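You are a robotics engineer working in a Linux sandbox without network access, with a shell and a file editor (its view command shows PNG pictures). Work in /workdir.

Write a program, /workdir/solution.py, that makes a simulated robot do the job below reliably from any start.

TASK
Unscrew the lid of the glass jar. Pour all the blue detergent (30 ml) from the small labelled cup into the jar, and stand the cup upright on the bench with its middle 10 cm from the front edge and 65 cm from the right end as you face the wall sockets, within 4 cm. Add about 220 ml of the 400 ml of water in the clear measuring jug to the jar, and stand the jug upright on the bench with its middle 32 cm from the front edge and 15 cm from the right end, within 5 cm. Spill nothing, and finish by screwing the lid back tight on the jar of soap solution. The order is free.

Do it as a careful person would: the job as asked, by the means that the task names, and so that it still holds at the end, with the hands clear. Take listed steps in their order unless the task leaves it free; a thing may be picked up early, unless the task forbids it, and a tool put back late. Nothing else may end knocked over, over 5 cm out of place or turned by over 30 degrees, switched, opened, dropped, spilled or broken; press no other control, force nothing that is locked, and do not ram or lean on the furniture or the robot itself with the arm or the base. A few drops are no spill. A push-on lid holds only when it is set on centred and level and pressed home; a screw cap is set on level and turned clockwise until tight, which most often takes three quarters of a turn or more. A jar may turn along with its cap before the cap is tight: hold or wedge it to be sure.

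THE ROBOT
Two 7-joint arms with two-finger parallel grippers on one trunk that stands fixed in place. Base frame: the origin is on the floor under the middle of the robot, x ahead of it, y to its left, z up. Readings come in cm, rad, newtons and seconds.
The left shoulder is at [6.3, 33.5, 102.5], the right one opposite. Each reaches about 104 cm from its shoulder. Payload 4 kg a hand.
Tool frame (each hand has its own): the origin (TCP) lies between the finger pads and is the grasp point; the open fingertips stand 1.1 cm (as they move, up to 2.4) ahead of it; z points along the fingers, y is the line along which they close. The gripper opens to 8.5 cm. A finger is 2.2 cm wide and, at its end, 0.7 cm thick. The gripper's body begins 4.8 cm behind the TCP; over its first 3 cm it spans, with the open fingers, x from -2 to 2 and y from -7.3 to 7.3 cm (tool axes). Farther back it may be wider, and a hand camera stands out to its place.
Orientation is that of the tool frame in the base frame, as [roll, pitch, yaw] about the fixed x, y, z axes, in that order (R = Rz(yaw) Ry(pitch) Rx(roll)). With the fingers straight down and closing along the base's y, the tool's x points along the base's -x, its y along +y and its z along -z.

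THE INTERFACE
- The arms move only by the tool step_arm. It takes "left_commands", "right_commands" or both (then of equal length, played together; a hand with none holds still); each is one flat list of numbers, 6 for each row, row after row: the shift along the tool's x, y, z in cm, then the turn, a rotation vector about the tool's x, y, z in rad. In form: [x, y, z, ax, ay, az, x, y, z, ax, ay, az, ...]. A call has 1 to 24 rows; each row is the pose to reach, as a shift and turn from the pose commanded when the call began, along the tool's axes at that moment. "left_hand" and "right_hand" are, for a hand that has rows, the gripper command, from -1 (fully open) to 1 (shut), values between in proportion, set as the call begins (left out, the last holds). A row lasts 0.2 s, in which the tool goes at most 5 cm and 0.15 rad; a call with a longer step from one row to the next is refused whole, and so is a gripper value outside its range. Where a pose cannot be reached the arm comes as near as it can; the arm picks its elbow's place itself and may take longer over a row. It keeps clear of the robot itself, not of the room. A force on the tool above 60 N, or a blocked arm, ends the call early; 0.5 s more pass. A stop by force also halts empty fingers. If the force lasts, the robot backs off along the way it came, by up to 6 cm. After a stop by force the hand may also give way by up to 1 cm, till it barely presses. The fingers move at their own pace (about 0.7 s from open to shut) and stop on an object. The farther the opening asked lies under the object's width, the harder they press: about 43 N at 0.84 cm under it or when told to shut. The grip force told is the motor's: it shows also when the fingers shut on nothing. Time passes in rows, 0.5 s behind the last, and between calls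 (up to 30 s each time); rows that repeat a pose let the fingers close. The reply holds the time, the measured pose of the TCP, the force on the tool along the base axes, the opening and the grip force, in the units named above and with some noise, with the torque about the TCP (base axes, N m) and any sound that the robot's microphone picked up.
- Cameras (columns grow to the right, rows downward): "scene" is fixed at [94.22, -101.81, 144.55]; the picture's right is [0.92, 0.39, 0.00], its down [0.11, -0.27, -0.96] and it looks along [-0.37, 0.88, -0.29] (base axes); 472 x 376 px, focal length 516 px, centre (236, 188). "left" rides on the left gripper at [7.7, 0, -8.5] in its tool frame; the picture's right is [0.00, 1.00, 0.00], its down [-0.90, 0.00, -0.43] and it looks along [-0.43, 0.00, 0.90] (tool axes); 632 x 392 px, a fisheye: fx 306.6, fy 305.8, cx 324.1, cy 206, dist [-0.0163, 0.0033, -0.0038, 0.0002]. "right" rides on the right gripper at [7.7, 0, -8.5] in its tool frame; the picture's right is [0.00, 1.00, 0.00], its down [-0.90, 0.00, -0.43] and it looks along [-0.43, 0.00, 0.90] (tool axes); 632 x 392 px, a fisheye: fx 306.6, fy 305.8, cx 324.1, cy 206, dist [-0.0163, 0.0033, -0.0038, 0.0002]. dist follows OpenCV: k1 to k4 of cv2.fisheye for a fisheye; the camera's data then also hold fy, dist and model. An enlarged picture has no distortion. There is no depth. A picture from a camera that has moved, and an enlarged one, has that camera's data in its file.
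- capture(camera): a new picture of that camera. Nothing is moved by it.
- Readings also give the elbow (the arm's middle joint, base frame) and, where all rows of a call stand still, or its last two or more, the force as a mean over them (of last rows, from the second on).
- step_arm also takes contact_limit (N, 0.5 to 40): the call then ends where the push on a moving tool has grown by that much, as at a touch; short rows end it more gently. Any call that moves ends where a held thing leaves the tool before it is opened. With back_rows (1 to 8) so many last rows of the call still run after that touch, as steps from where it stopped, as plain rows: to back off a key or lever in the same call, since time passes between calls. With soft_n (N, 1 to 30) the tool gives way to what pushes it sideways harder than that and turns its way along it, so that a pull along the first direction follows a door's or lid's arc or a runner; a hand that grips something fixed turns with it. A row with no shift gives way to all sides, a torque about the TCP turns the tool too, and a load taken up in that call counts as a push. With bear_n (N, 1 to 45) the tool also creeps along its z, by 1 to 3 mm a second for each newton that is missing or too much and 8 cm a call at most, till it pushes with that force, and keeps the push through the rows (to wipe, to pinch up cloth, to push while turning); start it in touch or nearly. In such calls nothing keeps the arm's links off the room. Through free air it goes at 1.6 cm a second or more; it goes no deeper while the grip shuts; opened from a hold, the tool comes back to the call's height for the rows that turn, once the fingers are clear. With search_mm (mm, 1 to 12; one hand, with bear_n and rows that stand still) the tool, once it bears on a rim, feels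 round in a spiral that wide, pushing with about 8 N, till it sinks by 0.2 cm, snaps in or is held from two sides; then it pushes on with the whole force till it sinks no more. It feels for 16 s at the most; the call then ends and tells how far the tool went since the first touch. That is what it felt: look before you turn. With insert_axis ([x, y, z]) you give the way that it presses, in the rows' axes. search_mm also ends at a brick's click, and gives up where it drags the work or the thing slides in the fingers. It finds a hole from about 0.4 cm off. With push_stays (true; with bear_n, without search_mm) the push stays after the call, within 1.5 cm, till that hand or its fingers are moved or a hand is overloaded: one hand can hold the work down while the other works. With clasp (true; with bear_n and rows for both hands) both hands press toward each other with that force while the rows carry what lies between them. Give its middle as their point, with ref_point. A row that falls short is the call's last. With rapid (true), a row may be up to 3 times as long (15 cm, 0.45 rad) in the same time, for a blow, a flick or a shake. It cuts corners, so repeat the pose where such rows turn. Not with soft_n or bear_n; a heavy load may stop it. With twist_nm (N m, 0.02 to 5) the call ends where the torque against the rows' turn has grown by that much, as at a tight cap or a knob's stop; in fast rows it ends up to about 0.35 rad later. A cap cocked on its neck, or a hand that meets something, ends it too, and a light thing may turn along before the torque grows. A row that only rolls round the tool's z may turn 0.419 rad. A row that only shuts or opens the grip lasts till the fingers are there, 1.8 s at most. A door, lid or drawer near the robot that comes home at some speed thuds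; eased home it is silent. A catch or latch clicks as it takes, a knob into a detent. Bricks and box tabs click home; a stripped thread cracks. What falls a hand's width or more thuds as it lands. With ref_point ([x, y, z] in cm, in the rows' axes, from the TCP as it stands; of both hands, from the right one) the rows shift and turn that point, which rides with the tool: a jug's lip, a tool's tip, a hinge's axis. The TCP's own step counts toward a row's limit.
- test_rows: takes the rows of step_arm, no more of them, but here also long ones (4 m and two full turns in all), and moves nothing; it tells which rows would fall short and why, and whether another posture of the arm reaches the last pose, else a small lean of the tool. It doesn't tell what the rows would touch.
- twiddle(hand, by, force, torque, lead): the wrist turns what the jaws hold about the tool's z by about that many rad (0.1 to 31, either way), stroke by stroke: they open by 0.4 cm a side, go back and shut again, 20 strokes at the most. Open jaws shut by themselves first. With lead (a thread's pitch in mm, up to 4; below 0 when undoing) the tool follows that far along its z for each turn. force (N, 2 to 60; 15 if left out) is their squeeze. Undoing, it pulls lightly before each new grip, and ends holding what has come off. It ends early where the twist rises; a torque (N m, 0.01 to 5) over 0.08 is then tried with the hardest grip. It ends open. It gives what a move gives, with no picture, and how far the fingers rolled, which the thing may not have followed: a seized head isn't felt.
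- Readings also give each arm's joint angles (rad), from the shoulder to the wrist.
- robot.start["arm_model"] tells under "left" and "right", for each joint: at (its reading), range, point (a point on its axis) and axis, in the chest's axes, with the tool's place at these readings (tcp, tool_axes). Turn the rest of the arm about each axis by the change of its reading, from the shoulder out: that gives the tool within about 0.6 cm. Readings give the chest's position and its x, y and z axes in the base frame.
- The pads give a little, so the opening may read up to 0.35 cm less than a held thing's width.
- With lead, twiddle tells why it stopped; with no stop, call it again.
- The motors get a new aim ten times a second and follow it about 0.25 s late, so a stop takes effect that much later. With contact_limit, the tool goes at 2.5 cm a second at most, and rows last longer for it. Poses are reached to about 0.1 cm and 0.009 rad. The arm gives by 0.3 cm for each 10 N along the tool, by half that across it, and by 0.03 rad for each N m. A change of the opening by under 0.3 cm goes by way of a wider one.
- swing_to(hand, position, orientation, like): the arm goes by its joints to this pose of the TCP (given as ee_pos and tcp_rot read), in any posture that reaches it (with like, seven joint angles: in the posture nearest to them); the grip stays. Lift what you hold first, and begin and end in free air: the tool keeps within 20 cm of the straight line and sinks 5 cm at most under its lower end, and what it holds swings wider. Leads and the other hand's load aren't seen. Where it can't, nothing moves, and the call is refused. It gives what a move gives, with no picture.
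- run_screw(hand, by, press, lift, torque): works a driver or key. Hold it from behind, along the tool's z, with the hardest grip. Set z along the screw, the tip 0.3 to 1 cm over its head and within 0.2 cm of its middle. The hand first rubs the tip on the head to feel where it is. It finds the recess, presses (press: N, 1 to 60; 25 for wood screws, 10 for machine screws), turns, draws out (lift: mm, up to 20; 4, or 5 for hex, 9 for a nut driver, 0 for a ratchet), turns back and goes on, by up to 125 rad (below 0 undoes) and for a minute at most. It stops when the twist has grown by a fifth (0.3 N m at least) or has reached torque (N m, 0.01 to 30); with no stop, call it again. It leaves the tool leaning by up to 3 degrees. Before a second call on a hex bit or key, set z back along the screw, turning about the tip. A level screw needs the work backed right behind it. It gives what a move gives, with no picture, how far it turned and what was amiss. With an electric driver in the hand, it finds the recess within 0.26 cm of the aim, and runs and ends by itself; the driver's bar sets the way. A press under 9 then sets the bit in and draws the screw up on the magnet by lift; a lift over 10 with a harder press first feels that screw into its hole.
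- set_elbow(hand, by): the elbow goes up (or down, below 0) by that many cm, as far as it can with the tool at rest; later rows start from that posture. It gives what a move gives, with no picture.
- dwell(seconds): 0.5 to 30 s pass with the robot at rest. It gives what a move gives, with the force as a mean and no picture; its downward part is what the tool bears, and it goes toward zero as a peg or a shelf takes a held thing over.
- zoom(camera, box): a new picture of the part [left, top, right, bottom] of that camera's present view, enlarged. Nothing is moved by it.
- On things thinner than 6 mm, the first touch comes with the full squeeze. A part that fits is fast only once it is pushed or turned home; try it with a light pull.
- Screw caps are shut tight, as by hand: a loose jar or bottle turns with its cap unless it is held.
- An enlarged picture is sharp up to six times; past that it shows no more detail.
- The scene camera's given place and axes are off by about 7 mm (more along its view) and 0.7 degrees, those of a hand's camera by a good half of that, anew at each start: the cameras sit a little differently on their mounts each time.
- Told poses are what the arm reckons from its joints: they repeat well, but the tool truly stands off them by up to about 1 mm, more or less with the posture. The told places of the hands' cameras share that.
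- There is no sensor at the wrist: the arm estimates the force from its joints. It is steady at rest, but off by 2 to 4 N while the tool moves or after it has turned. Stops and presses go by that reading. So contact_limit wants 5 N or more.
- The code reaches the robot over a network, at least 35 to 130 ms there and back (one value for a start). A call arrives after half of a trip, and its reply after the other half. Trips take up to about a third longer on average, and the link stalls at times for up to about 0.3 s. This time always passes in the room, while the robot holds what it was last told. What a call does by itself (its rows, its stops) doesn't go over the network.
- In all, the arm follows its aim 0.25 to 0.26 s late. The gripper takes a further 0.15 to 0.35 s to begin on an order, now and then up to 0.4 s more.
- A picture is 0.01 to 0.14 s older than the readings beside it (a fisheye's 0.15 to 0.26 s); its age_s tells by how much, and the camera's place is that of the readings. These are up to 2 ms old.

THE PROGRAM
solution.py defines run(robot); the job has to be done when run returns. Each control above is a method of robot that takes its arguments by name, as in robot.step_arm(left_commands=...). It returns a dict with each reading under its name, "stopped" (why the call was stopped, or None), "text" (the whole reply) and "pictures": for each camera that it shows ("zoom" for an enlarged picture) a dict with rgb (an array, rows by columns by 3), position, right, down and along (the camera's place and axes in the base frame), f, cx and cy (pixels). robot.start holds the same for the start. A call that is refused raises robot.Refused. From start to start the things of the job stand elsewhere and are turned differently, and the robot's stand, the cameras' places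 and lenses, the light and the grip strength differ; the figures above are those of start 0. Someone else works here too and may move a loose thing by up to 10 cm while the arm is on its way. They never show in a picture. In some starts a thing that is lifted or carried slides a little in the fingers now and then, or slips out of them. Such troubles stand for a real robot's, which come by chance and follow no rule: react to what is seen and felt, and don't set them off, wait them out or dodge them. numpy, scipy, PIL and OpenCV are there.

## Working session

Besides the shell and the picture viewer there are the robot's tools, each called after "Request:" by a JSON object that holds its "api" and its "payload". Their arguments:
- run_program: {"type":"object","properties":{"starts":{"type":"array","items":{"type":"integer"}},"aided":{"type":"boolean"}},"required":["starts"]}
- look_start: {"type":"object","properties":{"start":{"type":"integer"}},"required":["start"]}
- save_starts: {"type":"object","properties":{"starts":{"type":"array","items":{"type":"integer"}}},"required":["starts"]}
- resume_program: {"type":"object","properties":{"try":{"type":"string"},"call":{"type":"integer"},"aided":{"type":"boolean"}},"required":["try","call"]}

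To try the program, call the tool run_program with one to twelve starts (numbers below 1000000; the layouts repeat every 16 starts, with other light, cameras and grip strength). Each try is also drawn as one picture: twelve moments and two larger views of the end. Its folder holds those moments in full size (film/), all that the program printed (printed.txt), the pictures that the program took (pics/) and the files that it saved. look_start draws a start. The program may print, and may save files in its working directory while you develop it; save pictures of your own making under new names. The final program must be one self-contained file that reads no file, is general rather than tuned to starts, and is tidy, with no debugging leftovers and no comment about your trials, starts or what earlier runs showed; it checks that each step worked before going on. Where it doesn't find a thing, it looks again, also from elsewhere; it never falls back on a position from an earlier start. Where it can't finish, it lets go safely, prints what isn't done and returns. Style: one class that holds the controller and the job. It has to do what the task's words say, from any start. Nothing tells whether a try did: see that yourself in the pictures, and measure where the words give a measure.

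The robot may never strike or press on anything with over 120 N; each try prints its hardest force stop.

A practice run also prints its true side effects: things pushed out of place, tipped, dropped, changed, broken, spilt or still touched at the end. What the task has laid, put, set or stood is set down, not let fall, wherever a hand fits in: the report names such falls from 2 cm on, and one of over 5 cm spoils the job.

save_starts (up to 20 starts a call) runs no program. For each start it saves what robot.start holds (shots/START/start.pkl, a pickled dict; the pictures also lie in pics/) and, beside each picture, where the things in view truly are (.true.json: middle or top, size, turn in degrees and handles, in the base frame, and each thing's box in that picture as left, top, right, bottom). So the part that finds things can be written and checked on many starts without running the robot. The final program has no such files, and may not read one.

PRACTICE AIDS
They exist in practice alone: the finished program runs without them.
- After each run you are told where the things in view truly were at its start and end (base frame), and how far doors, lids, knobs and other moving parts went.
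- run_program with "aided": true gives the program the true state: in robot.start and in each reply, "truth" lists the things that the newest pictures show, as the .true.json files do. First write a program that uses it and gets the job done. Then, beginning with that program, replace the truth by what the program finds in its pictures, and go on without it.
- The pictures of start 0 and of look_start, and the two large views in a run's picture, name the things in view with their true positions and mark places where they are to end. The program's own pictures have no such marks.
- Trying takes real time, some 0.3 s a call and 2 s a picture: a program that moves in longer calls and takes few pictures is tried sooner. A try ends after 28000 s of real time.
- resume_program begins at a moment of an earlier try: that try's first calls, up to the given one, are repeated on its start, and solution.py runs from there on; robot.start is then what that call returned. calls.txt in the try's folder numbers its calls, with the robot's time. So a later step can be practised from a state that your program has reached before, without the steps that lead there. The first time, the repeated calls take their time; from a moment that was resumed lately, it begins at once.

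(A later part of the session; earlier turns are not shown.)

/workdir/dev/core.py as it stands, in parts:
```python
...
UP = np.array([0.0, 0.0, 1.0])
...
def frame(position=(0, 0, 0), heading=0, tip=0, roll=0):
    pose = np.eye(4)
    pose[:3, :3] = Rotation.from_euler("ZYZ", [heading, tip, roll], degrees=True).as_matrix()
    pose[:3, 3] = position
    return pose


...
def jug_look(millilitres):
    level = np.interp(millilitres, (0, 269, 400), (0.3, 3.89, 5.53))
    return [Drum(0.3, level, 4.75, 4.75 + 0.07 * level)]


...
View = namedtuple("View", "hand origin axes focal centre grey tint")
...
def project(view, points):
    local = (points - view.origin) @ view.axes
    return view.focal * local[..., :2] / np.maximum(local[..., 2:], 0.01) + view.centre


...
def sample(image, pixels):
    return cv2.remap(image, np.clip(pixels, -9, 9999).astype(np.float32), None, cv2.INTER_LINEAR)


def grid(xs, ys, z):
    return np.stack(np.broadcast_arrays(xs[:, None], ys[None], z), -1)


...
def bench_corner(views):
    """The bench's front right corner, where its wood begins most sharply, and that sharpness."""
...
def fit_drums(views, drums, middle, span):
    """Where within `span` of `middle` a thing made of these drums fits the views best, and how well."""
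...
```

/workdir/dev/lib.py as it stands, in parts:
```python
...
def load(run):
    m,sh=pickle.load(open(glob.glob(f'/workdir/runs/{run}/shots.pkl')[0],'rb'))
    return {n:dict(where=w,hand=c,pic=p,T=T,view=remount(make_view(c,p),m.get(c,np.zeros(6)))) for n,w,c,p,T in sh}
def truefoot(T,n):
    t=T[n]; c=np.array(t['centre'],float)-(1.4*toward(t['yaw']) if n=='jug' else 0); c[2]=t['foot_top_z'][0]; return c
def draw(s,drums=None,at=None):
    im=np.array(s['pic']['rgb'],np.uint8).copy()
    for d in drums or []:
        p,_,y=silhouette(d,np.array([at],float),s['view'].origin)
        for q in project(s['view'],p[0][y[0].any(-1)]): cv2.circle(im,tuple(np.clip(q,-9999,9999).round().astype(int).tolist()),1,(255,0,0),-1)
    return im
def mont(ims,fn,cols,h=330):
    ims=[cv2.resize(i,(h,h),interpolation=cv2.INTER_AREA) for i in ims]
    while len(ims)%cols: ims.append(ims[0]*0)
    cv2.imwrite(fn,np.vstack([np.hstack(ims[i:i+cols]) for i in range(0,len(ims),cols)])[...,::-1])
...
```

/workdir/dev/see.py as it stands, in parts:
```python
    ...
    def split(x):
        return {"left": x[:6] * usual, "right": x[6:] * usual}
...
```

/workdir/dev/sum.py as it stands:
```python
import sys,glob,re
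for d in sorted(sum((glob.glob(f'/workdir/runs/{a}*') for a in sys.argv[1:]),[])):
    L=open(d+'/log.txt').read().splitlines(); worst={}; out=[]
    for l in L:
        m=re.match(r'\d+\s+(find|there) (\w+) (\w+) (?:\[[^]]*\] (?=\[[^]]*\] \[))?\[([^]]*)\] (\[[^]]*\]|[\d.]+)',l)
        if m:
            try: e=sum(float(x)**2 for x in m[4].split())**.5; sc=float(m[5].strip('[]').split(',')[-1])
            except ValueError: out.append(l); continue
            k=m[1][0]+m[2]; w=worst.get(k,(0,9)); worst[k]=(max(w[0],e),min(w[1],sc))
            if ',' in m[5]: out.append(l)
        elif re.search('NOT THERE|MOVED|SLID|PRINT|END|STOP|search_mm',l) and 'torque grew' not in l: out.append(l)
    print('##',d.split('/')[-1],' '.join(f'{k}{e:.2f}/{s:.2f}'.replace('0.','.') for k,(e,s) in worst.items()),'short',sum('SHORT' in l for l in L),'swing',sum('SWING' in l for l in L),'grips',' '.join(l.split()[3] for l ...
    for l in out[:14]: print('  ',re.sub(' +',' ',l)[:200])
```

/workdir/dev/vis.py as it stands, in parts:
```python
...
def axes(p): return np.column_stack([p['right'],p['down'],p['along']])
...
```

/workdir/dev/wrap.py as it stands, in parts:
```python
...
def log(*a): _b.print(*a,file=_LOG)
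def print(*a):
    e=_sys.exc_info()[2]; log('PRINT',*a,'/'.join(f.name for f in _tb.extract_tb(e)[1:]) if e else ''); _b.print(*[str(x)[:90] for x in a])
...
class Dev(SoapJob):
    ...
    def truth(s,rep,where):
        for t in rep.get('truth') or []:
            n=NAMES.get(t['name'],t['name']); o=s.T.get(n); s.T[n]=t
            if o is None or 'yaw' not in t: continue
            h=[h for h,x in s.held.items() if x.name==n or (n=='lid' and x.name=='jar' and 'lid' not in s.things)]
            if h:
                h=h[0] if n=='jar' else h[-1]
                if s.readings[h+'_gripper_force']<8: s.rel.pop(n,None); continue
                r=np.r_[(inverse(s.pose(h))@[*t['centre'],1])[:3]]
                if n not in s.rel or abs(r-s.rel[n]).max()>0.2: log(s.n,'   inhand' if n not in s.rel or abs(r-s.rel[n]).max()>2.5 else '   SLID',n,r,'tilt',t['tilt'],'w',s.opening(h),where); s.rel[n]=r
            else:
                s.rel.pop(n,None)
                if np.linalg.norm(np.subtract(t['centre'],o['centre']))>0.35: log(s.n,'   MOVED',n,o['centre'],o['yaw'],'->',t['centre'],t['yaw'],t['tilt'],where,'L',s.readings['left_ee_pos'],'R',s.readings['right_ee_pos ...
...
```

Request:
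{"api": "run_program", "payload": {"starts": [119,120,128,129,130,131,132,133], "aided": true}}

```text
start 119: the program ran to its end; ended at 393 s after 255 calls; force stops 0; side effects: none; picture: runs/020_start119/film.png
truly, at the start (base frame, cm): coin jar middle [69.4, -3.2, 94.2], turned 100.0 degrees; detergent cup middle [66.2, 18.9, 93.5], turned -137.0 degrees; measuring jug middle [64.8, -18.1, 97.2], turned -88.0 degrees; lid middle [69.4, -3.2, 98.7], turned 100.0 degrees; spray bottle trigger middle [78.3, 19.5, 112.5], turned to -0.0 degrees (shut 0.0, open 20.0)
truly, at the end (base frame, cm): coin jar middle [69.6, -2.7, 94.2], turned 98.0 degrees; detergent cup middle [63.8, 26.8, 93.5], turned -148.0 degrees; measuring jug middle [86.1, -24.6, 97.2], turned -80.0 degrees; spray bottle trigger middle [78.3, 19.5, 112.5], turned to -0.0 degrees (shut 0.0, open 20.0); sponge middle [67.1, 50.0, 91.6]; test stand run key middle [81.7, 38.1, 94.3], slid to -0.0 (shut 0.0, open 0.3); test stand speed knob middle [81.2, 31.5, 93.9], turned to 0.0 degrees (shut 0.0, open 270.0); spray bottle middle [82.0, 19.5, 103.5], turned 0.0 degrees; kitchen scale tare button middle [63.4, 65.5, 91.9], slid to -0.0 (shut 0.0, open 0.2); lid middle [69.6, -2.8, 98.7], turned 79.0 degrees
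truly, parts that move: spray bottle trigger turns from 0 (shut) to 20 (open) degrees: -0 at the start, -0 to -0 on the way, -0 at the end; test stand speed knob turns from 0 (shut) to 270 (open) degrees: 0 at the start, 0 to 0 on the way, 0 at the end; test stand run key slides from 0 (shut) to 3 (open) mm: -0 at the start, -0 to -0 on the way, -0 at the end; bath start key slides from 0 (shut) to 3 (open) mm: -0 at the start, -0 to -0 on the way, -0 at the end; test flywheel turns from 0 (shut) to 360 (open) degrees: -0 at the start, -0 to -0 on the way, -0 at the end; right side bench drawer slides from 0 (shut) to 415 (open) mm: 0 at the start, 0 to 0 on the way, 0 at the end; kitchen scale tare button slides from 0 (shut) to 2 (open) mm: -0 at the start, -0 to -0 on the way, -0 at the end
Done, with 220 ml of water in the jar.

start 120: the program ran to its end; ended at 85 s after 121 calls; force stops 0; side effects: none; picture: runs/020_start120/film.png
truly, at the start (base frame, cm): coin jar middle [61.5, 0.0, 94.2], turned -123.0 degrees; detergent cup middle [59.5, 16.9, 93.5], turned -99.0 degrees; measuring jug middle [58.9, -20.1, 97.2], turned 31.0 degrees; lid middle [61.5, 0.0, 98.7], turned -123.0 degrees; spray bottle trigger middle [73.3, 19.5, 112.5], turned to -0.0 degrees (shut 0.0, open 20.0)
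truly, at the end (base frame, cm): coin jar middle [61.5, 0.0, 94.2], turned -123.0 degrees; detergent cup middle [59.5, 16.9, 93.5], turned -99.0 degrees; measuring jug middle [60.2, -26.5, 97.2], turned -35.0 degrees; spray bottle trigger middle [73.3, 19.5, 112.5], turned to -0.0 degrees (shut 0.0, open 20.0); lid middle [61.5, 0.0, 98.7], turned -123.0 degrees; bath start key middle [78.2, -2.5, 94.6], slid to -0.0 (shut 0.0, open 0.3); sponge middle [62.1, 50.0, 91.6]; test stand speed knob middle [76.2, 31.5, 93.9], turned to 0.0 degrees (shut 0.0, open 270.0); spray bottle middle [77.0, 19.5, 103.5], turned 0.0 degrees; board eraser middle [101.0, -30.0, 91.4], turned -10.0 degrees; bath lid middle [85.0, 3.0, 105.0], turned -90.0 degrees; marker pen middle [101.0, -19.0, 90.9], turned -20.0 degrees; ultrasonic bath middle [85.0, 3.0, 96.8], turned -90.0 degrees; kitchen scale tare button middle [58.4, 65.5, 91.9], slid to -0.0 (shut 0.0, open 0.2); motor test stand middle [85.0, 39.0, 94.2], turned -90.0 degrees; right side bench drawer middle [69.4, 4.1, 77.8], slid to 0.0 (shut 0.0, open 41.5)
truly, parts that move: spray bottle trigger turns from 0 (shut) to 20 (open) degrees: -0 at the start, -0 to -0 on the way, -0 at the end; test stand speed knob turns from 0 (shut) to 270 (open) degrees: 0 at the start, 0 to 0 on the way, 0 at the end; bath start key slides from 0 (shut) to 3 (open) mm: -0 at the start, -0 to -0 on the way, -0 at the end; test stand run key slides from 0 (shut) to 3 (open) mm: -0 at the start, -0 to -0 on the way, -0 at the end; test flywheel turns from 0 (shut) to 360 (open) degrees: -0 at the start, -0 to -0 on the way, -0 at the end; right side bench drawer slides from 0 (shut) to 415 (open) mm: 0 at the start, 0 to 0 on the way, 0 at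 the end; kitchen scale tare button slides from 0 (shut) to 2 (open) mm: -0 at the start, -0 to -0 on the way, -0 at the end
Setback: the right hand did not arrive: out of reach
Setback: the right hand did not arrive: out of reach
Setback: the right hand finds no free way
Setback: the right hand finds no free way
Setback: the right hand finds no free way
Setback: the right hand finds no free way
Setback: the right hand finds no free way
Setback: the right hand finds no free way
Not done: opening the jar, pouring the detergent, standing the cup in its place, pouring the water,

start 128: the program ran to its end; ended at 198 s after 230 calls; force stops 0; side effects: none; picture: runs/020_start128/film.png
truly, at the start (base frame, cm): coin jar middle [58.1, -1.2, 94.2], turned -48.0 degrees; detergent cup middle [58.0, 19.7, 93.5], turned -85.0 degrees; measuring jug middle [51.7, -18.7, 97.2], turned -166.0 degrees; lid middle [58.1, -1.2, 98.7], turned -48.0 degrees; spray bottle trigger middle [68.3, 24.5, 112.5], turned to -0.0 degrees (shut 0.0, open 20.0); spray bottle middle [72.0, 24.5, 103.5], turned 0.0 degrees
truly, at the end (base frame, cm): coin jar middle [58.1, -1.2, 94.2], turned -48.0 degrees; detergent cup middle [58.0, 19.7, 93.5], turned -85.0 degrees; measuring jug middle [64.4, -23.9, 97.2], turned -65.0 degrees; spray bottle trigger middle [68.3, 24.5, 112.5], turned to -0.0 degrees (shut 0.0, open 20.0); spray bottle middle [72.0, 24.5, 103.5], turned 0.0 degrees; test stand speed knob middle [71.2, 36.5, 93.9], turned to 0.0 degrees (shut 0.0, open 270.0); sponge middle [57.1, 55.0, 91.6]; motor test stand middle [80.0, 44.0, 94.2], turned -90.0 degrees; lid middle [58.1, -1.2, 98.7], turned -48.0 degrees; bath lid middle [80.0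, 8.0, 105.0], turned -90.0 degrees
truly, parts that move: spray bottle trigger turns from 0 (shut) to 20 (open) degrees: -0 at the start, -0 to -0 on the way, -0 at the end; test stand speed knob turns from 0 (shut) to 270 (open) degrees: 0 at the start, 0 to 0 on the way, 0 at the end; bath start key slides from 0 (shut) to 3 (open) mm: -0 at the start, -0 to -0 on the way, -0 at the end; test stand run key slides from 0 (shut) to 3 (open) mm: -0 at the start, -0 to -0 on the way, -0 at the end; test flywheel turns from 0 (shut) to 360 (open) degrees: -0 at the start, -0 to -0 on the way, -0 at the end; right side bench drawer slides from 0 (shut) to 415 (open) mm: 0 at the start, 0 to 0 on the way, 0 at the end
Setback: the jug is not to be seen standing on the bench
Setback: the jug is not to be seen standing on the bench
Setback: the jug is not to be seen standing on the bench
Setback: the jug is not to be seen standing on the bench
Not done: opening the jar, pouring the detergent, standing the cup in its place, pouring the water,

start 129: the program ran to its end; ended at 197 s after 218 calls; force stops 0; side effects: none; picture: runs/020_start129/film.png
truly, at the start (base frame, cm): coin jar middle [61.2, -15.4, 94.2], turned 0.0 degrees; detergent cup middle [61.9, 8.1, 93.5], turned -169.0 degrees; measuring jug middle [62.5, -35.5, 97.2], turned 170.0 degrees; spray bottle trigger middle [73.3, 14.5, 112.5], turned to -0.0 degrees (shut 0.0, open 20.0); lid middle [61.2, -15.4, 98.7], turned 0.0 degrees
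truly, at the end (base frame, cm): coin jar middle [61.2, -15.4, 94.2], turned 0.0 degrees; detergent cup middle [61.9, 8.1, 93.5], turned -169.0 degrees; measuring jug middle [57.5, -37.7, 97.2], turned -66.0 degrees; spray bottle trigger middle [73.3, 14.5, 112.5], turned to -0.0 degrees (shut 0.0, open 20.0); lid middle [61.2, -15.4, 98.7], turned 0.0 degrees; sponge middle [62.1, 45.0, 91.6]; test stand run key middle [76.7, 33.1, 94.3], slid to -0.0 (shut 0.0, open 0.3); test stand speed knob middle [76.2, 26.5, 93.9], turned to 0.0 degrees (shut 0.0, open 270.0); test flywheel middle [85.0, 34.0, 100.0], turned to -0.0 degrees (shut 0.0, open 360.0); kitchen scale tare button middle [58.4, 60.5, 91.9], slid to -0.0 (shut 0.0, open 0.2); spray bottle middle [77.0, 14.5, 103.5], turned 0.0 degrees; motor test stand middle [85.0, 34.0, 94.2], turned -90.0 degrees; kitchen scale middle [67.0, 66.0, 90.9], turned -90.0 degrees
truly, parts that move: spray bottle trigger turns from 0 (shut) to 20 (open) degrees: -0 at the start, -0 to -0 on the way, -0 at the end; test stand speed knob turns from 0 (shut) to 270 (open) degrees: 0 at the start, 0 to 0 on the way, 0 at the end; test stand run key slides from 0 (shut) to 3 (open) mm: -0 at the start, -0 to -0 on the way, -0 at the end; bath start key slides from 0 (shut) to 3 (open) mm: -0 at the start, -0 to -0 on the way, -0 at the end; test flywheel turns from 0 (shut) to 360 (open) degrees: -0 at the start, -0 to -0 on the way, -0 at the end; right side bench drawer slides from 0 (shut) to 415 (open) mm: 0 at the start, 0 to 0 on the way, 0 at the end; kitchen scale tare button slides from 0 (shut) to 2 (open) mm: -0 at the start, -0 to -0 on the way, -0 at the end
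Setback: the jug is not to be seen standing on the bench
Setback: the jug is not to be seen standing on the bench
Setback: the jug is not to be seen standing on the bench
Setback: the jug is not to be seen standing on the bench
Not done: opening the jar, pouring the detergent, standing the cup in its place, pouring the water,

start 130: the program ran to its end; ended at 488 s after 309 calls; force stops 0; side effects: none; picture: runs/020_start130/film.png
truly, at the start (base frame, cm): coin jar middle [66.8, -5.6, 94.2], turned -146.0 degrees; detergent cup middle [66.3, 12.9, 93.5], turned 176.0 degrees; measuring jug middle [64.3, -24.6, 97.2], turned -27.0 degrees; lid middle [66.8, -5.6, 98.7], turned -146.0 degrees; spray bottle trigger middle [78.3, 14.5, 112.5], turned to -0.0 degrees (shut 0.0, open 20.0)
truly, at the end (base frame, cm): coin jar middle [67.0, -5.4, 94.2], turned -146.0 degrees; detergent cup middle [65.2, 22.5, 93.5], turned 156.0 degrees; measuring jug middle [87.7, -28.9, 97.2], turned -78.0 degrees; sponge middle [67.1, 45.0, 91.6]; spray bottle trigger middle [78.3, 14.5, 112.5], turned to -0.0 degrees (shut 0.0, open 20.0); test stand run key middle [81.7, 33.1, 94.3], slid to -0.0 (shut 0.0, open 0.3); kitchen scale tare button middle [63.4, 60.5, 91.9], slid to -0.0 (shut 0.0, open 0.2); test stand speed knob middle [81.2, 26.5, 93.9], turned to 0.0 degrees (shut 0.0, open 270.0); lid middle [67.0, -5.4, 98.7], turned -82.0 degrees; spray bottle middle [82.0, 14.5, 103.5], turned 0.0 degrees; test flywheel middle [90.0, 34.0, 100.0], turned to -0.0 degrees (shut 0.0, open 360.0)
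truly, parts that move: spray bottle trigger turns from 0 (shut) to 20 (open) degrees: -0 at the start, -0 to -0 on the way, -0 at the end; test stand speed knob turns from 0 (shut) to 270 (open) degrees: 0 at the start, 0 to 0 on the way, 0 at the end; test stand run key slides from 0 (shut) to 3 (open) mm: -0 at the start, -0 to -0 on the way, -0 at the end; bath start key slides from 0 (shut) to 3 (open) mm: -0 at the start, -0 to -0 on the way, -0 at the end; test flywheel turns from 0 (shut) to 360 (open) degrees: -0 at the start, -0 to -0 on the way, -0 at the end; right side bench drawer slides from 0 (shut) to 415 (open) mm: 0 at the start, 0 to 0 on the way, 0 at the end; kitchen scale tare button slides from 0 (shut) to 2 (open) mm: -0 at the start, -0 to -0 on the way, -0 at the end
Setback: too little detergent is in the jar
Done, with 220 ml of water in the jar.

start 131: the program ran to its end; ended at 476 s after 305 calls; force stops 0; side effects: none; picture: runs/020_start131/film.png
truly, at the start (base frame, cm): coin jar middle [62.1, -7.0, 94.2], turned -90.0 degrees; detergent cup middle [61.8, 13.1, 93.5], turned 47.0 degrees; measuring jug middle [58.4, -26.1, 97.2], turned -75.0 degrees; lid middle [62.1, -7.0, 98.7], turned -90.0 degrees; spray bottle trigger middle [73.3, 14.5, 112.5], turned to -0.0 degrees (shut 0.0, open 20.0)
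truly, at the end (base frame, cm): coin jar middle [62.0, -6.9, 94.2], turned -89.0 degrees; detergent cup middle [59.7, 21.7, 93.5], turned 47.0 degrees; measuring jug middle [82.0, -29.8, 97.2], turned -80.0 degrees; spray bottle trigger middle [73.3, 14.5, 112.5], turned to -0.0 degrees (shut 0.0, open 20.0); sponge middle [62.1, 45.0, 91.6]; test stand run key middle [76.7, 33.1, 94.3], slid to -0.0 (shut 0.0, open 0.3); test stand speed knob middle [76.2, 26.5, 93.9], turned to 0.0 degrees (shut 0.0, open 270.0); lid middle [62.0, -6.9, 98.7], turned -102.0 degrees; test flywheel middle [85.0, 34.0, 100.0], turned to -0.0 degrees (shut 0.0, open 360.0); kitchen scale tare button middle [58.4, 60.5, 91.9], slid to -0.0 (shut 0.0, open 0.2); spray bottle middle [77.0, 14.5, 103.5], turned 0.0 degrees; motor test stand middle [85.0, 34.0, 94.2], turned -90.0 degrees; kitchen scale middle [67.0, 66.0, 90.9], turned -90.0 degrees
truly, parts that move: spray bottle trigger turns from 0 (shut) to 20 (open) degrees: -0 at the start, -0 to -0 on the way, -0 at the end; test stand speed knob turns from 0 (shut) to 270 (open) degrees: 0 at the start, 0 to 0 on the way, 0 at the end; test stand run key slides from 0 (shut) to 3 (open) mm: -0 at the start, -0 to -0 on the way, -0 at the end; bath start key slides from 0 (shut) to 3 (open) mm: -0 at the start, -0 to -0 on the way, -0 at the end; test flywheel turns from 0 (shut) to 360 (open) degrees: -0 at the start, -0 to -0 on the way, -0 at the end; right side bench drawer slides from 0 (shut) to 415 (open) mm: 0 at the start, 0 to 0 on the way, 0 at the end; kitchen scale tare button slides from 0 (shut) to 2 (open) mm: -0 at the start, -0 to -0 on the way, -0 at the end
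Setback: too little detergent is in the jar
Done, with 220 ml of water in the jar.

start 132: the program ran to its end; ended at 283 s after 316 calls; force stops 0; side effects: none; picture: runs/020_start132/film.png
truly, at the start (base frame, cm): coin jar middle [64.1, -13.1, 94.2], turned 64.0 degrees; detergent cup middle [64.4, 10.1, 93.5], turned 63.0 degrees; measuring jug middle [62.7, -36.2, 97.2], turned -27.0 degrees; spray bottle trigger middle [73.3, 14.5, 112.5], turned to -0.0 degrees (shut 0.0, open 20.0); lid middle [64.1, -13.1, 98.7], turned 64.0 degrees
truly, at the end (base frame, cm): coin jar middle [64.1, -13.1, 94.2], turned 64.0 degrees; detergent cup middle [64.4, 10.1, 93.5], turned 63.0 degrees; measuring jug middle [57.4, -37.2, 97.2], turned -65.0 degrees; spray bottle trigger middle [73.3, 14.5, 112.5], turned to -0.0 degrees (shut 0.0, open 20.0); sponge middle [62.1, 45.0, 91.6]; lid middle [64.1, -13.1, 98.7], turned 64.0 degrees; test stand run key middle [76.7, 33.1, 94.3], slid to -0.0 (shut 0.0, open 0.3); test stand speed knob middle [76.2, 26.5, 93.9], turned to 0.0 degrees (shut 0.0, open 270.0); test flywheel middle [85.0, 34.0, 100.0], turned to -0.0 degrees (shut 0.0, open 360.0); kitchen scale tare button middle [58.4, 60.5, 91.9], slid to -0.0 (shut 0.0, open 0.2); spray bottle middle [77.0, 14.5, 103.5], turned 0.0 degrees; motor test stand middle [85.0, 34.0, 94.2], turned -90.0 degrees; kitchen scale middle [67.0, 66.0, 90.9], turned -90.0 degrees
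truly, parts that move: spray bottle trigger turns from 0 (shut) to 20 (open) degrees: -0 at the start, -0 to -0 on the way, -0 at the end; test stand speed knob turns from 0 (shut) to 270 (open) degrees: 0 at the start, 0 to 0 on the way, 0 at the end; bath start key slides from 0 (shut) to 3 (open) mm: -0 at the start, -0 to -0 on the way, -0 at the end; test flywheel turns from 0 (shut) to 360 (open) degrees: -0 at the start, -0 to -0 on the way, -0 at the end; test stand run key slides from 0 (shut) to 3 (open) mm: -0 at the start, -0 to -0 on the way, -0 at the end; right side bench drawer slides from 0 (shut) to 415 (open) mm: 0 at the start, 0 to 0 on the way, 0 at the end; kitchen scale tare button slides from 0 (shut) to 2 (open) mm: -0 at the start, -0 to -0 on the way, -0 at the end
Setback: the jug is not to be seen standing on the bench
Setback: the jug is not to be seen standing on the bench
Setback: the jug is not to be seen standing on the bench
Setback: the jug is not to be seen standing on the bench
Setback: the jug is not to be seen standing on the bench
Setback: the jug is not to be seen standing on the bench
Not done: opening the jar, pouring the detergent, standing the cup in its place, pouring the water,

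start 133: the program crashed; ended at 1 s after 1 calls; force stops 0; side effects: none; picture: runs/020_start133/film.png
truly, at the start (base frame, cm): coin jar middle [65.2, -2.1, 94.2], turned 11.0 degrees; detergent cup middle [66.4, 23.7, 93.5], turned -80.0 degrees; side bench top top [87.1, 42.0, 90.0], turned -90.0 degrees; measuring jug middle [67.1, -18.4, 97.2], turned -98.0 degrees; lid middle [65.2, -2.1, 98.7], turned 11.0 degrees
truly, at the end (base frame, cm): coin jar middle [65.2, -2.1, 94.2], turned 11.0 degrees; detergent cup middle [66.4, 23.7, 93.5], turned -80.0 degrees; side bench top top [87.1, 42.0, 90.0], turned -90.0 degrees; measuring jug middle [67.1, -18.4, 97.2], turned -98.0 degrees; spray bottle trigger middle [78.3, 24.5, 112.5], turned to -0.0 degrees (shut 0.0, open 20.0); lid middle [65.2, -2.1, 98.7], turned 11.0 degrees; spray bottle middle [82.0, 24.5, 103.5], turned 0.0 degrees; test stand speed knob middle [81.2, 36.5, 93.9], turned to 0.0 degrees (shut 0.0, open 270.0)
truly, parts that move: spray bottle trigger turns from 0 (shut) to 20 (open) degrees: -0 at the start, -0 to -0 on the way, -0 at the end; test stand speed knob turns from 0 (shut) to 270 (open) degrees: 0 at the start, 0 to 0 on the way, 0 at the end
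Traceback (most recent call last):
  File "solution.py", line 1164, in run
    try: j.run()
         ~~~~~^^
  File "solution.py", line 401, in run
    while steps and self.attempt(steps[0][1]):
                    ~~~~~~~~~~~~^^^^^^^^^^^^^
  File "solution.py", line 1157, in attempt
    return super().attempt(step)
           ~~~~~~~~~~~~~~~^^^^^^
  File "solution.py", line 414, in attempt
    step()
    ~~~~^^
  File "solution.py", line 663, in survey
    if self.play({hand: [way[0], *between(*way, count)] for hand, way in ways.items()})["stopped"]:
       ~~~~~~~~~^^^^^^^^^^^^^^^^^^^^^^^^^^^^^^^^^^^^^^^^^^^^^^^^^^^^^^^^^^^^^^^^^^^^^^^
  File "solution.py", line 447, in play
    return self.call(control, **rows, **options)
           ~~~~~~~~~^^^^^^^^^^^^^^^^^^^^^^^^^^^^
  File "solution.py", line 1140, in call
    s.truth(r,where); return r
    ~~~~~~~^^^^^^^^^
  File "solution.py", line 1130, in truth
    if np.linalg.norm(np.subtract(t['centre'],o['centre']))>0.35: log(s.n,'   MOVED',n,o['centre'],o['yaw'],'->',t['centre'],t['yaw'],t['tilt'],where,'L',s.readings['left_ee_pos'],'R',s.readings['right_ee_pos'])
                                  ~^^^^^^^^^^
KeyError: 'centre'
```

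```bash
cd /workdir; python3 dev/sum.py 020
```

```text
## 020_start119 fcup.08/.75 fjug.20/.78 fjar.36/.63 tjug.39/.47 tjar.22/.60 tcup.10/.68 tlid.09/.81 short 0 swing 0 grips 2.2 7.96 8.0 4.64 1.04 7.96 7.96 7.96 lev [1.18 0.95] [1.28 0.89]
   226 STOP stopped in row 2 (right hand): it sank and bears again, or is held from two sides; the commanded pose is now the measured one shut_jar/screw_on
   226 press {'bear_n': 18, 'search_mm': 4} [63.02, -5.09, 99.12] [3.138, -0.007, 0.413] [-1.2, -0.2, 0.3] [0.19, -0.13, 0.38] stopped in row 2 (right hand): it sank and bears again, or is held fro [97.4
   228 SLID lid [-0.07 -0.02 0.04] tilt 0 w 7.88 shut_jar/screw_on
   PRINT Done, with 220 ml of water in the jar. 
   END 392.9 904 [ 53.75 -38. 90. ] True
## 020_start120 fcup.12/.76 fjug.28/.80 fjar.13/.84 tjug.24/.47 short 48 swing 0 grips 2.21 lev 
   PRINT Setback: the right hand did not arrive: out of reach open_jar/arrange_jug/move
   PRINT Setback: the right hand did not arrive: out of reach let_go/move
   69 find jug right [ 57.85 -21.06] [-1.2 4.64] [] (array([31.5, 0.7]), -35.0)
   PRINT Setback: the right hand finds no free way look_round/find/find/aim_camera/travel
   PRINT Setback: the right hand finds no free way rest/travel
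   91 find jug right [ 57.85 -21.06] [-1.2 4.64] [] (array([31.5, 0.7]), -35.0)
   PRINT Setback: the right hand finds no free way look_round/find/find/aim_camera/travel
   PRINT Setback: the right hand finds no free way rest/travel
   113 find jug right [ 57.85 -21.06] [-1.2 4.64] [] (array([31.5, 0.7]), -35.0)
   PRINT Setback: the right hand finds no free way look_round/find/find/aim_camera/travel
   PRINT Setback: the right hand finds no free way rest/travel
   PRINT Not done: opening the jar, pouring the detergent, standing the cup in its place, pouring the water, standing the jug in its place, shutting the jar, the last check 
   END 84.4 226 [ 49.75 -38. 90. ] True
## 020_start128 fcup.08/.73 fjug.14/.76 fjar.11/.80 tjug.13/.49 short 0 swing 0 grips 2.2 lev 
   96 find jug right [ 63.75 -22.5 ] [-0.06 0.13] [0.76, 0.67, 0.76, 0.77, 0.76, 0.78, 0.76, 0.78, 0.76] (array([-63.5 , 0.38]), -65.0)
   PRINT Setback: the jug is not to be seen standing on the bench open_jar/arrange_jug/find/find
   140 find jug right [ 63.75 -22.5 ] [-0.06 0.13] [0.76, 0.68, 0.76, 0.77, 0.76, 0.78, 0.76, 0.78, 0.76] (array([-63.5 , 0.37]), -65.0)
   PRINT Setback: the jug is not to be seen standing on the bench look_round/find/find
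   184 find jug right [ 63.75 -22.5 ] [-0.06 0.13] [0.76, 0.67, 0.76, 0.77, 0.76, 0.78, 0.76, 0.78, 0.76] (array([-63.5 , 0.38]), -65.0)
   PRINT Setback: the jug is not to be seen standing on the bench look_round/find/find
   228 find jug right [ 63.75 -22.5 ] [-0.06 0.13] [0.76, 0.67, 0.76, 0.77, 0.76, 0.78, 0.76, 0.78, 0.76] (array([-64. , 0.39]), -65.0)
   PRINT Setback: the jug is not to be seen standing on the bench look_round/find/find
   PRINT Not done: opening the jar, pouring the detergent, standing the cup in its place, pouring the water, standing the jug in its place, shutting the jar, the last check 
   END 197.6 432 [ 44.75 -32.5 90. ] True
## 020_start129 fcup.07/.76 fjug.25/.80 fjar.10/.83 tjug.20/.81 short 0 swing 0 grips 2.2 lev 
   84 find jug right [ 56.75 -36.25] [-0.18 0.17] [0.8, 0.76, 0.8, 0.8, 0.8, 0.8, 0.8, 0.81, 0.8] (array([-63.5 , 0.39]), -66.0)
   PRINT Setback: the jug is not to be seen standing on the bench open_jar/arrange_jug/find/find
   128 find jug right [ 56.75 -36.25] [-0.18 0.17] [0.8, 0.76, 0.8, 0.8, 0.8, 0.8, 0.8, 0.81, 0.8] (array([-63.5 , 0.38]), -66.0)
   PRINT Setback: the jug is not to be seen standing on the bench look_round/find/find
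   172 find jug right [ 56.75 -36.25] [-0.18 0.17] [0.8, 0.76, 0.8, 0.8, 0.8, 0.8, 0.8, 0.81, 0.8] (array([-63.5 , 0.38]), -66.0)
   PRINT Setback: the jug is not to be seen standing on the bench look_round/find/find
   216 find jug right [ 56.75 -36.25] [-0.18 0.17] [0.8, 0.76, 0.8, 0.8, 0.8, 0.8, 0.8, 0.81, 0.8] (array([-63.5 , 0.39]), -66.0)
   PRINT Setback: the jug is not to be seen standing on the bench look_round/find/find
   PRINT Not done: opening the jar, pouring the detergent, standing the cup in its place, pouring the water, standing the jug in its place, shutting the jar, the last check 
   END 196.9 411 [ 49.75 -43.25 90. ] True
## 020_start130 fcup.14/.73 fjug.21/.78 fjar.21/.67 tjug.32/.49 tjar.16/.56 tcup.13/.68 flid.30/.79 tlid.04/.79 short 0 swing 2 grips 2.21 7.85 7.96 4.68 4.55 1.04 7.88 8.01 lev [0.98 0.95] [1.1  0.97] [1.22 0.9 ]
   120 SLID cup [-0.8 -0.01 -0.08] tilt 2 w 4.6 pour_detergent/over_jar
   PRINT Setback: too little detergent is in the jar pour_detergent
   PRINT Done, with 220 ml of water in the jar. 
   END 488.2 1060 [ 55.25 -42.5 90. ] True
## 020_start131 fcup.09/.78 fjug.19/.77 fjar.41/.62 tjug.44/.45 tjar.28/.58 tcup.10/.76 flid.21/.80 tlid.17/.79 short 0 swing 2 grips 2.21 7.96 7.92 4.64 4.64 1.07 7.96 7.88 lev [1.04 0.95] [1.14 0.96] [1.28 0.93]
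   83 SLID lid [-0.42 -0.05 1.49] tilt 1 w 7.83 open_jar/put_down/travel
   PRINT Setback: too little detergent is in the jar pour_detergent
   PRINT Done, with 220 ml of water in the jar. 
   END 475.5 1056 [ 49.75 -43.25 90. ] True
## 020_start132 fcup.10/.75 fjug.54/.79 fjar.10/.78 tjug.30/.48 short 0 swing 0 grips 2.2 lev 
   58 find jug right [ 61.24 -35.06] [-0.21 0.5 ] [0.8, 0.73, 0.8, 0.77, 0.8, 0.8, 0.8, 0.81, 0.8] (array([-27. , 0.41]), -27.0)
   PRINT Setback: the jug is not to be seen standing on the bench survey/look_round/find/find
   102 find jug right [ 61.24 -35.06] [-0.21 0.5 ] [0.8, 0.71, 0.8, 0.77, 0.8, 0.81, 0.79, 0.81, 0.8] (array([-26.5, 0.4]), -27.0)
   PRINT Setback: the jug is not to be seen standing on the bench survey/look_round/find/find
   122 find jug right [ 61.42 -35.26] [-0.03 0.3 ] [0.8, 0.71, 0.8] (array([-26.5 , 0.42]), -27.0)
   182 find jug right [ 56.75 -35.75] [-0.06 0.18] [0.79, 0.71, 0.79, 0.74, 0.79, 0.79, 0.79, 0.81, 0.79] (array([-63. , 0.35]), -65.0)
   PRINT Setback: the jug is not to be seen standing on the bench open_jar/arrange_jug/find/find
   226 find jug right [ 56.75 -35.75] [-0.06 0.18] [0.79, 0.73, 0.79, 0.74, 0.79, 0.79, 0.79, 0.81, 0.8] (array([-63. , 0.34]), -65.0)
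   PRINT Setback: the jug is not to be seen standing on the bench look_round/find/find
   270 find jug right [ 56.75 -35.75] [-0.06 0.18] [0.79, 0.72, 0.79, 0.74, 0.79, 0.79, 0.8, 0.81, 0.79] (array([-63. , 0.35]), -65.0)
   PRINT Setback: the jug is not to be seen standing on the bench look_round/find/find
   314 find jug right [ 56.75 -35.75] [-0.06 0.18] [0.8, 0.73, 0.79, 0.74, 0.79, 0.8, 0.79, 0.81, 0.79] (array([-63. , 0.35]), -65.0)
   PRINT Setback: the jug is not to be seen standing on the bench look_round/find/find
   PRINT Not done: opening the jar, pouring the detergent, standing the cup in its place, pouring the water, standing the jug in its place, shutting the jar, the last check 
## 020_start133  short 0 swing 0 grips  lev 
   END 1.4 2 None True
```

```bash
cd /workdir; sed -i "s/if o is None or 'yaw' not in t: continue/if o is None or 'yaw' not in t or 'centre' not in t: continue/" dev/wrap.py; sed -n '/STEP shut_jar/,/STEP last/p' runs/020_start119/log.txt | cut -c1-210; grep -h -E "press|heard" runs/020_start13[01]/log.txt | cut -c1-150;  sed -n '5,24p' runs/020_start120/log.txt | cut -c1-150; cd dev; python3 - <<'E'
exec(open('lib.py').read())
ims=[]
for r,n in (('020_start128',96),('020_start129',84),('020_start132',58),('020_start132',182)):
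    s=load(r)[n]; ims.append(draw(s)[90:560,90:560])
S=load('020_start130'); ns=[n for n,s in S.items() if 'contents' in s['where'] or 'take_cup' in s['where']]; print(ns)
for n in [ns[i] for i in (1,2,4,5)]: ims.append(draw(S[n])[130:500,130:500])
mont(ims,'/tmp/m.png',4,380)
E
```

```text
188 STEP shut_jar t 273.1 real 610
197   there jar left [-0.06  0.05] 0.91
200   there jar left [-0.04  0.01] 0.93
202    inhand jar [-0.6   0.05  0.12] tilt 0 w 7.96 shut_jar/hold_jar/close_on/set_opening
202   grip jar 7.96 29.7 [ 0.55  0.88 -0.34  2.01 -0.48 -1.26  0.37]
206   there jar right [-0.05 -0.02] 0.88
213   there lid right [ 0.   -0.09] 0.81
215    inhand lid [-0.   -0.05  1.12] tilt 0 w 7.96 shut_jar/take_lid/close_on/set_opening
215   grip lid 7.96 30.3 [ 0.35  0.96  0.36  0.74 -0.29  1.47  0.24]
220    press {'bear_n': 5, 'twist_nm': 0.8} [62.89, -5.61, 99.97] [-3.137, -0.007, -0.689] [-0.4, 0.7, 3.5] [0.03, 0.12, 0.3]  [97.6, 100.1]
221    heard snap shut_jar/screw_on
221    press {'bear_n': 20} [62.88, -5.59, 99.7] [-3.136, -0.01, -0.693] [-1.6, 1.4, 17.5] [-0.08, 0.34, 0.23]  [97.5, 100.1]
222    press {'bear_n': 12, 'twist_nm': 0.6} [62.9, -5.65, 99.63] [-3.134, -0.005, -1.028] [-1.2, 0.8, 11.0] [-0.24, 0.22, 0.63]  [97.4, 100.0]
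225    heard pop shut_jar/screw_on/close_on/set_opening
225    inhand lid [0.03 0.03 0.52] tilt 0 w 7.96 shut_jar/screw_on/close_on/set_opening
225   grip lid 7.96 29.6 [ 0.55  0.87  0.31  0.71 -0.24  1.6   0.  ]
226    STOP stopped in row 2 (right hand): it sank and bears again, or is held from two sides; the commanded pose is now the measured one shut_jar/screw_on
226    heard snap shut_jar/screw_on
226    press {'bear_n': 18, 'search_mm': 4} [63.02, -5.09, 99.12] [3.138, -0.007, 0.413] [-1.2, -0.2, 0.3] [0.19, -0.13, 0.38] stopped in row 2 (right hand): it sank and bears again, or is held fro [97.4, 99.9]
227    STOP stopped in row 2 (right hand): the torque grew by the amount asked; the commanded pose is now the measured one shut_jar/screw_on
227    heard pop shut_jar/screw_on
227    press {'bear_n': 5, 'twist_nm': 0.8} [63.03, -5.11, 99.11] [3.14, -0.007, 0.382] [-1.0, -0.3, -0.2] [0.04, -0.26, 0.18] stopped in row 2 (right hand): the torque grew by the amount asked; th [97.4, 99.9]
228    heard snap shut_jar/screw_on
228    press {'bear_n': 20} [63.07, -5.09, 98.74] [3.141, -0.019, 0.389] [-3.1, 0.1, 19.1] [-0.08, -0.1, 0.21]  [97.4, 100.0]
228    SLID lid [-0.07 -0.02  0.04] tilt 0 w 7.88 shut_jar/screw_on
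229    STOP stopped in row 4 (right hand): the torque grew by the amount asked; the commanded pose is now the measured one shut_jar/screw_on
229    press {'bear_n': 12, 'twist_nm': 0.6} [63.05, -5.15, 98.67] [-3.14, -0.016, 0.351] [-2.1, 0.4, 2.3] [-0.12, -0.37, -0.06] stopped in row 4 (right hand): the torque grew by the amount asked; th [97.4, 99.
230    inhand lid [ 3.82  0.06 -0.66] tilt 0 w 7.96 shut_jar/let_go/set_opening
236 STEP last_check t 370.0 real 867
82    heard pop open_jar
281    press {'bear_n': 5, 'twist_nm': 0.8} [63.46, -6.93, 99.99] [3.14, -0.002, -0.702] [-1.4, -1.0, 3.4] [-0.08, -0.03, 0.08]  [97.5, 100.1]
282    heard snap shut_jar/screw_on
282    press {'bear_n': 20} [63.44, -6.95, 99.83] [-3.134, -0.007, -0.702] [-4.5, -2.7, 18.0] [-0.04, 0.08, 0.2]  [97.5, 100.1]
283    press {'bear_n': 12, 'twist_nm': 0.6} [63.43, -6.98, 99.81] [-3.136, -0.002, -1.004] [-2.1, 0.1, 3.2] [-0.18, -0.12, 0.06] stopped in row 11 (r
79    heard pop open_jar
278    press {'bear_n': 5, 'twist_nm': 0.8} [62.15, -7.16, 100.01] [-3.141, -0.006, -0.698] [-3.4, -0.7, 5.4] [0.19, -0.21, -0.02]  [97.5, 100.1]
279    heard snap shut_jar/screw_on
279    press {'bear_n': 20} [62.1, -7.15, 99.9] [-3.138, -0.009, -0.698] [-7.3, -3.0, 19.9] [0.16, -0.22, 0.0]  [97.5, 100.1]
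280    press {'bear_n': 12, 'twist_nm': 0.6} [62.08, -7.19, 99.9] [-3.138, -0.005, -0.831] [-3.0, -0.7, 2.0] [0.16, -0.2, -0.11] stopped in row 6 (rig
30 STEP open_jar t 37.3 real 97
50   there jug right [ 0.08 -0.23] 0.47
52    inhand jug [8.94 0.1  3.35] tilt 0 w 2.21 open_jar/arrange_jug/close_on/set_opening
52   grip handle 2.21 24.6 [ 0.83  0.79  1.31  1.26 -1.01  1.41 -2.24]
PRINT Setback: the right hand did not arrive: out of reach open_jar/arrange_jug/move
PRINT Setback: the right hand did not arrive: out of reach let_go/move
59   find cup left [59.52 16.81] [ 0.02 -0.09] [0.76] 
62    SHORT right hand would fall short: row 2, 3 (row 2: joint 6, 7 at its end (1 is at the shoulder); short by 11.1 cm and 2.234 rad; another postur
63    SHORT right hand would fall short: row 1, 2, 3 (row 1: joint 6, 7 at its end (1 is at the shoulder); short by 3.1 cm and 0.0 rad; another postur
64    SHORT right hand would fall short: row 2, 3 (row 2: joint 6, 7 at its end (1 is at the shoulder); short by 10.2 cm and 2.339 rad; another postur
65    SHORT right hand would fall short: row 1, 2, 3 (row 1: joint 7 at its end (1 is at the shoulder); short by 8.6 cm and 0.017 rad; another posture
66    SHORT right hand would fall short: row 2, 3 (row 2: joint 7 at its end (1 is at the shoulder); short by 21.6 cm and 2.391 rad; another posture o
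67    SHORT right hand would fall short: row 1, 2, 3 (row 1: joint 6, 7 at its end (1 is at the shoulder); short by 3.1 cm and 0.0 rad; another postur
68    SHORT right hand would fall short: row 2, 3 (row 2: joint 6, 7 at its end (1 is at the shoulder); short by 8.9 cm and 2.147 rad; another posture
69    SHORT right hand would fall short: row 2, 3 (row 2: joint 6, 7 at its end (1 is at the shoulder); short by 14.0 cm and 2.234 rad; another postur
69   find jug right [ 57.85 -21.06] [-1.2   4.64] [] (array([31.5,  0.7]), -35.0)
PRINT Setback: the right hand finds no free way look_round/find/find/aim_camera/travel
70    SHORT right hand would fall short: row 2, 3 (row 2: joint 7 at its end (1 is at the shoulder); short by 21.8 cm and 2.583 rad; another posture o
71    SHORT right hand would fall short: row 2, 3 (row 2: joint 6, 7 at its end (1 is at the shoulder); short by 13.1 cm and 2.426 rad; another postur
72    SHORT right hand would fall short: row 2, 3 (row 2: joint 6, 7 at its end (1 is at the shoulder); short by 9.4 cm and 2.513 rad; another posture
[105, 108, 122, 166, 169, 183, 206]
```

View /tmp/m.png

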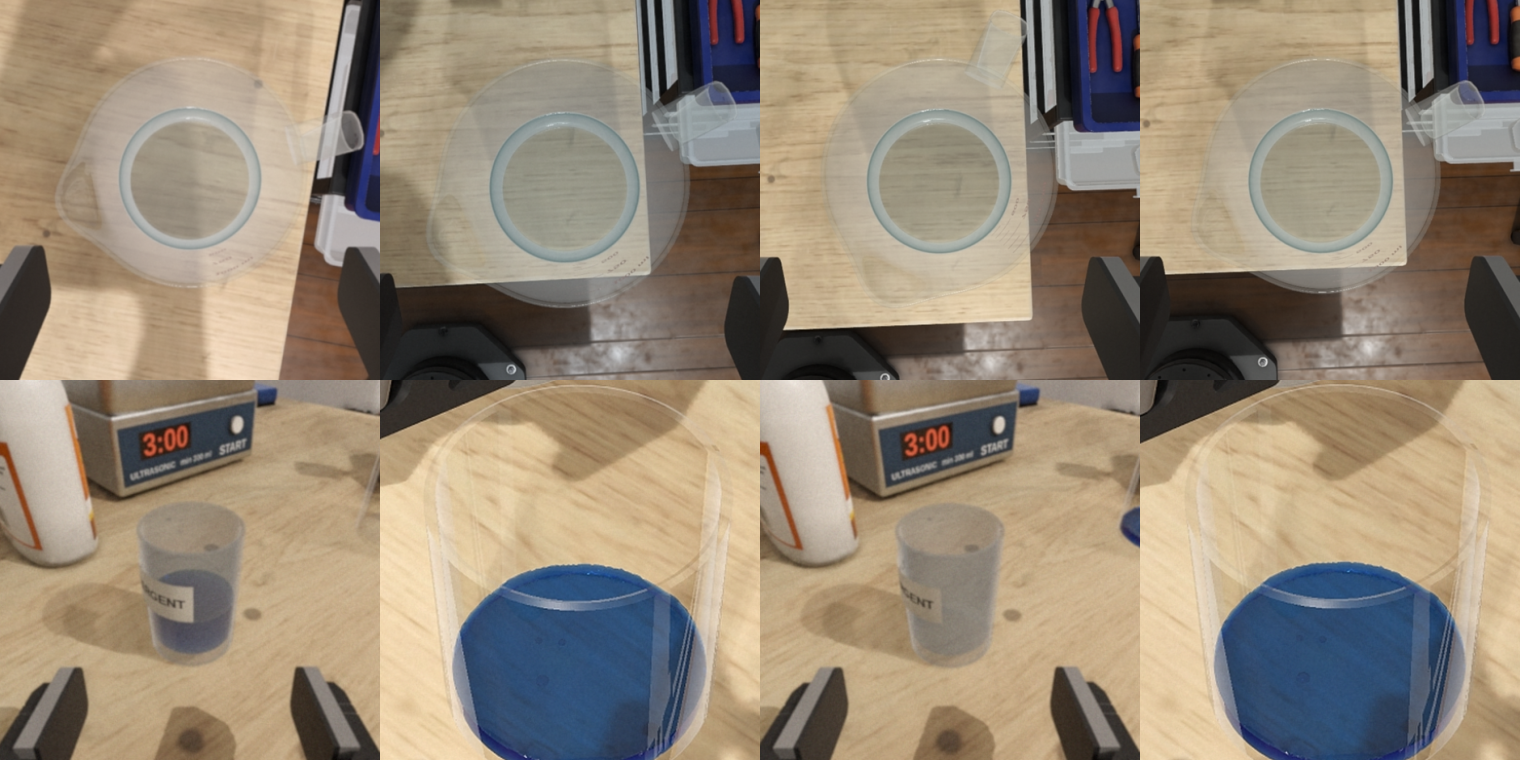

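```bash
cd /workdir/dev && cat > h1.py <<'E'
exec(open('lib.py').read())
D=[]
for r in sorted(glob.glob('/workdir/runs/0[12][90]_start1[123]?')):
    r=r.split('/')[-1]
    if r.endswith('133') or r[:3] not in('019','020'): continue
    S=load(r); seen=set()
    vs=[s['view'] for n,s in S.items() if n<=16]
    print(r,[ (c[:2].tolist(),round(q,1)) for c,q in (bench_corner(vs),bench_corner(vs[2:6]))])
    for n,s in S.items():
        if 'find' not in s['where'] or 'jug' not in s['T']: continue
        t=truefoot(s['T'],'jug'); v=s['view']
        if abs(project(v,t+4*UP)-316).max()>60 or v.axes[2,2]>-0.92: continue
        key=(s['T']['jug']['yaw'],round(t[0]))
        if key in seen: continue
        seen.add(key); p,sc=fit_drums([v],jug_look(400),t,2); D.append((r,n,tuple(v),p,s['T']['jug']['yaw'],s['pic']['rgb']))
pickle.dump(D,open('/tmp/H.pkl','wb')); print(len(D))
# mean rectified appearance at rim and handle height
out=[]
for z in (14.45,13.7):
    acc=[];acg=[]
    for r,n,v,p,yaw,rgb in D:
        v=View(*v); g=grid(np.arange(-9,12,0.03),np.arange(-7,7,0.03),z)@frame(heading=yaw)[:3,:3].T+p
        px=project(v,g); a=sample(v.tint,px); acc.append(a-np.median(a)); b=np.log(sample(v.grey,px)+20.); acg.append(b-np.median(b))
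    for A in (acc,acg):
        m=np.mean([np.minimum(np.hypot(*np.gradient(cv2.GaussianBlur(np.float32(a),(0,0),1.5))),0.012) for a in A],0); m=cv2.cvtColor(np.uint8(m/m.max()*255),cv2.COLOR_GRAY2BGR)
        e=np.array([((6.4, 1.08, 13.7), (9.0, 1.08, 13.7)), ((-6.8, 1.1, 14.45), (-5.0, 3.45, 14.45))])
        for q in e.reshape(-1,3):
            for sd in (1,-1): cv2.circle(m,(int((sd*q[1]+7)/0.03),int((q[0]+9)/0.03)),2,(0,0,255),-1)
        out.append(m)
cv2.imwrite('/tmp/m.png',np.hstack([out[0],out[1],out[3]]))
E
python3 h1.py
```

```text
019_start119 [([53.75, -38.25], np.float64(1.5)), ([55.0, -38.0], np.float64(1.4))]
019_start120 [([49.75, -38.0], np.float64(1.9)), ([50.5, -38.0], np.float64(1.1))]
019_start127 [([54.0, -37.5], np.float64(1.5)), ([55.25, -37.75], np.float64(1.4))]
019_start128 [([45.0, -32.75], np.float64(1.7)), ([45.25, -33.0], np.float64(0.8))]
020_start119 [([53.75, -38.0], np.float64(1.5)), ([55.25, -38.0], np.float64(1.4))]
020_start120 [([49.75, -38.0], np.float64(2.0)), ([50.25, -38.25], np.float64(1.1))]
020_start128 [([44.75, -32.5], np.float64(1.5)), ([45.25, -33.0], np.float64(0.8))]
020_start129 [([49.75, -43.25], np.float64(2.0)), ([50.5, -43.25], np.float64(1.2))]
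020_start130 [([55.25, -42.5], np.float64(1.6)), ([55.25, -42.75], np.float64(1.5))]
020_start131 [([49.75, -43.25], np.float64(1.6)), ([50.5, -43.0], np.float64(1.2))]
020_start132 [([49.75, -42.75], np.float64(1.6)), ([50.5, -42.75], np.float64(0.7))]
24
```

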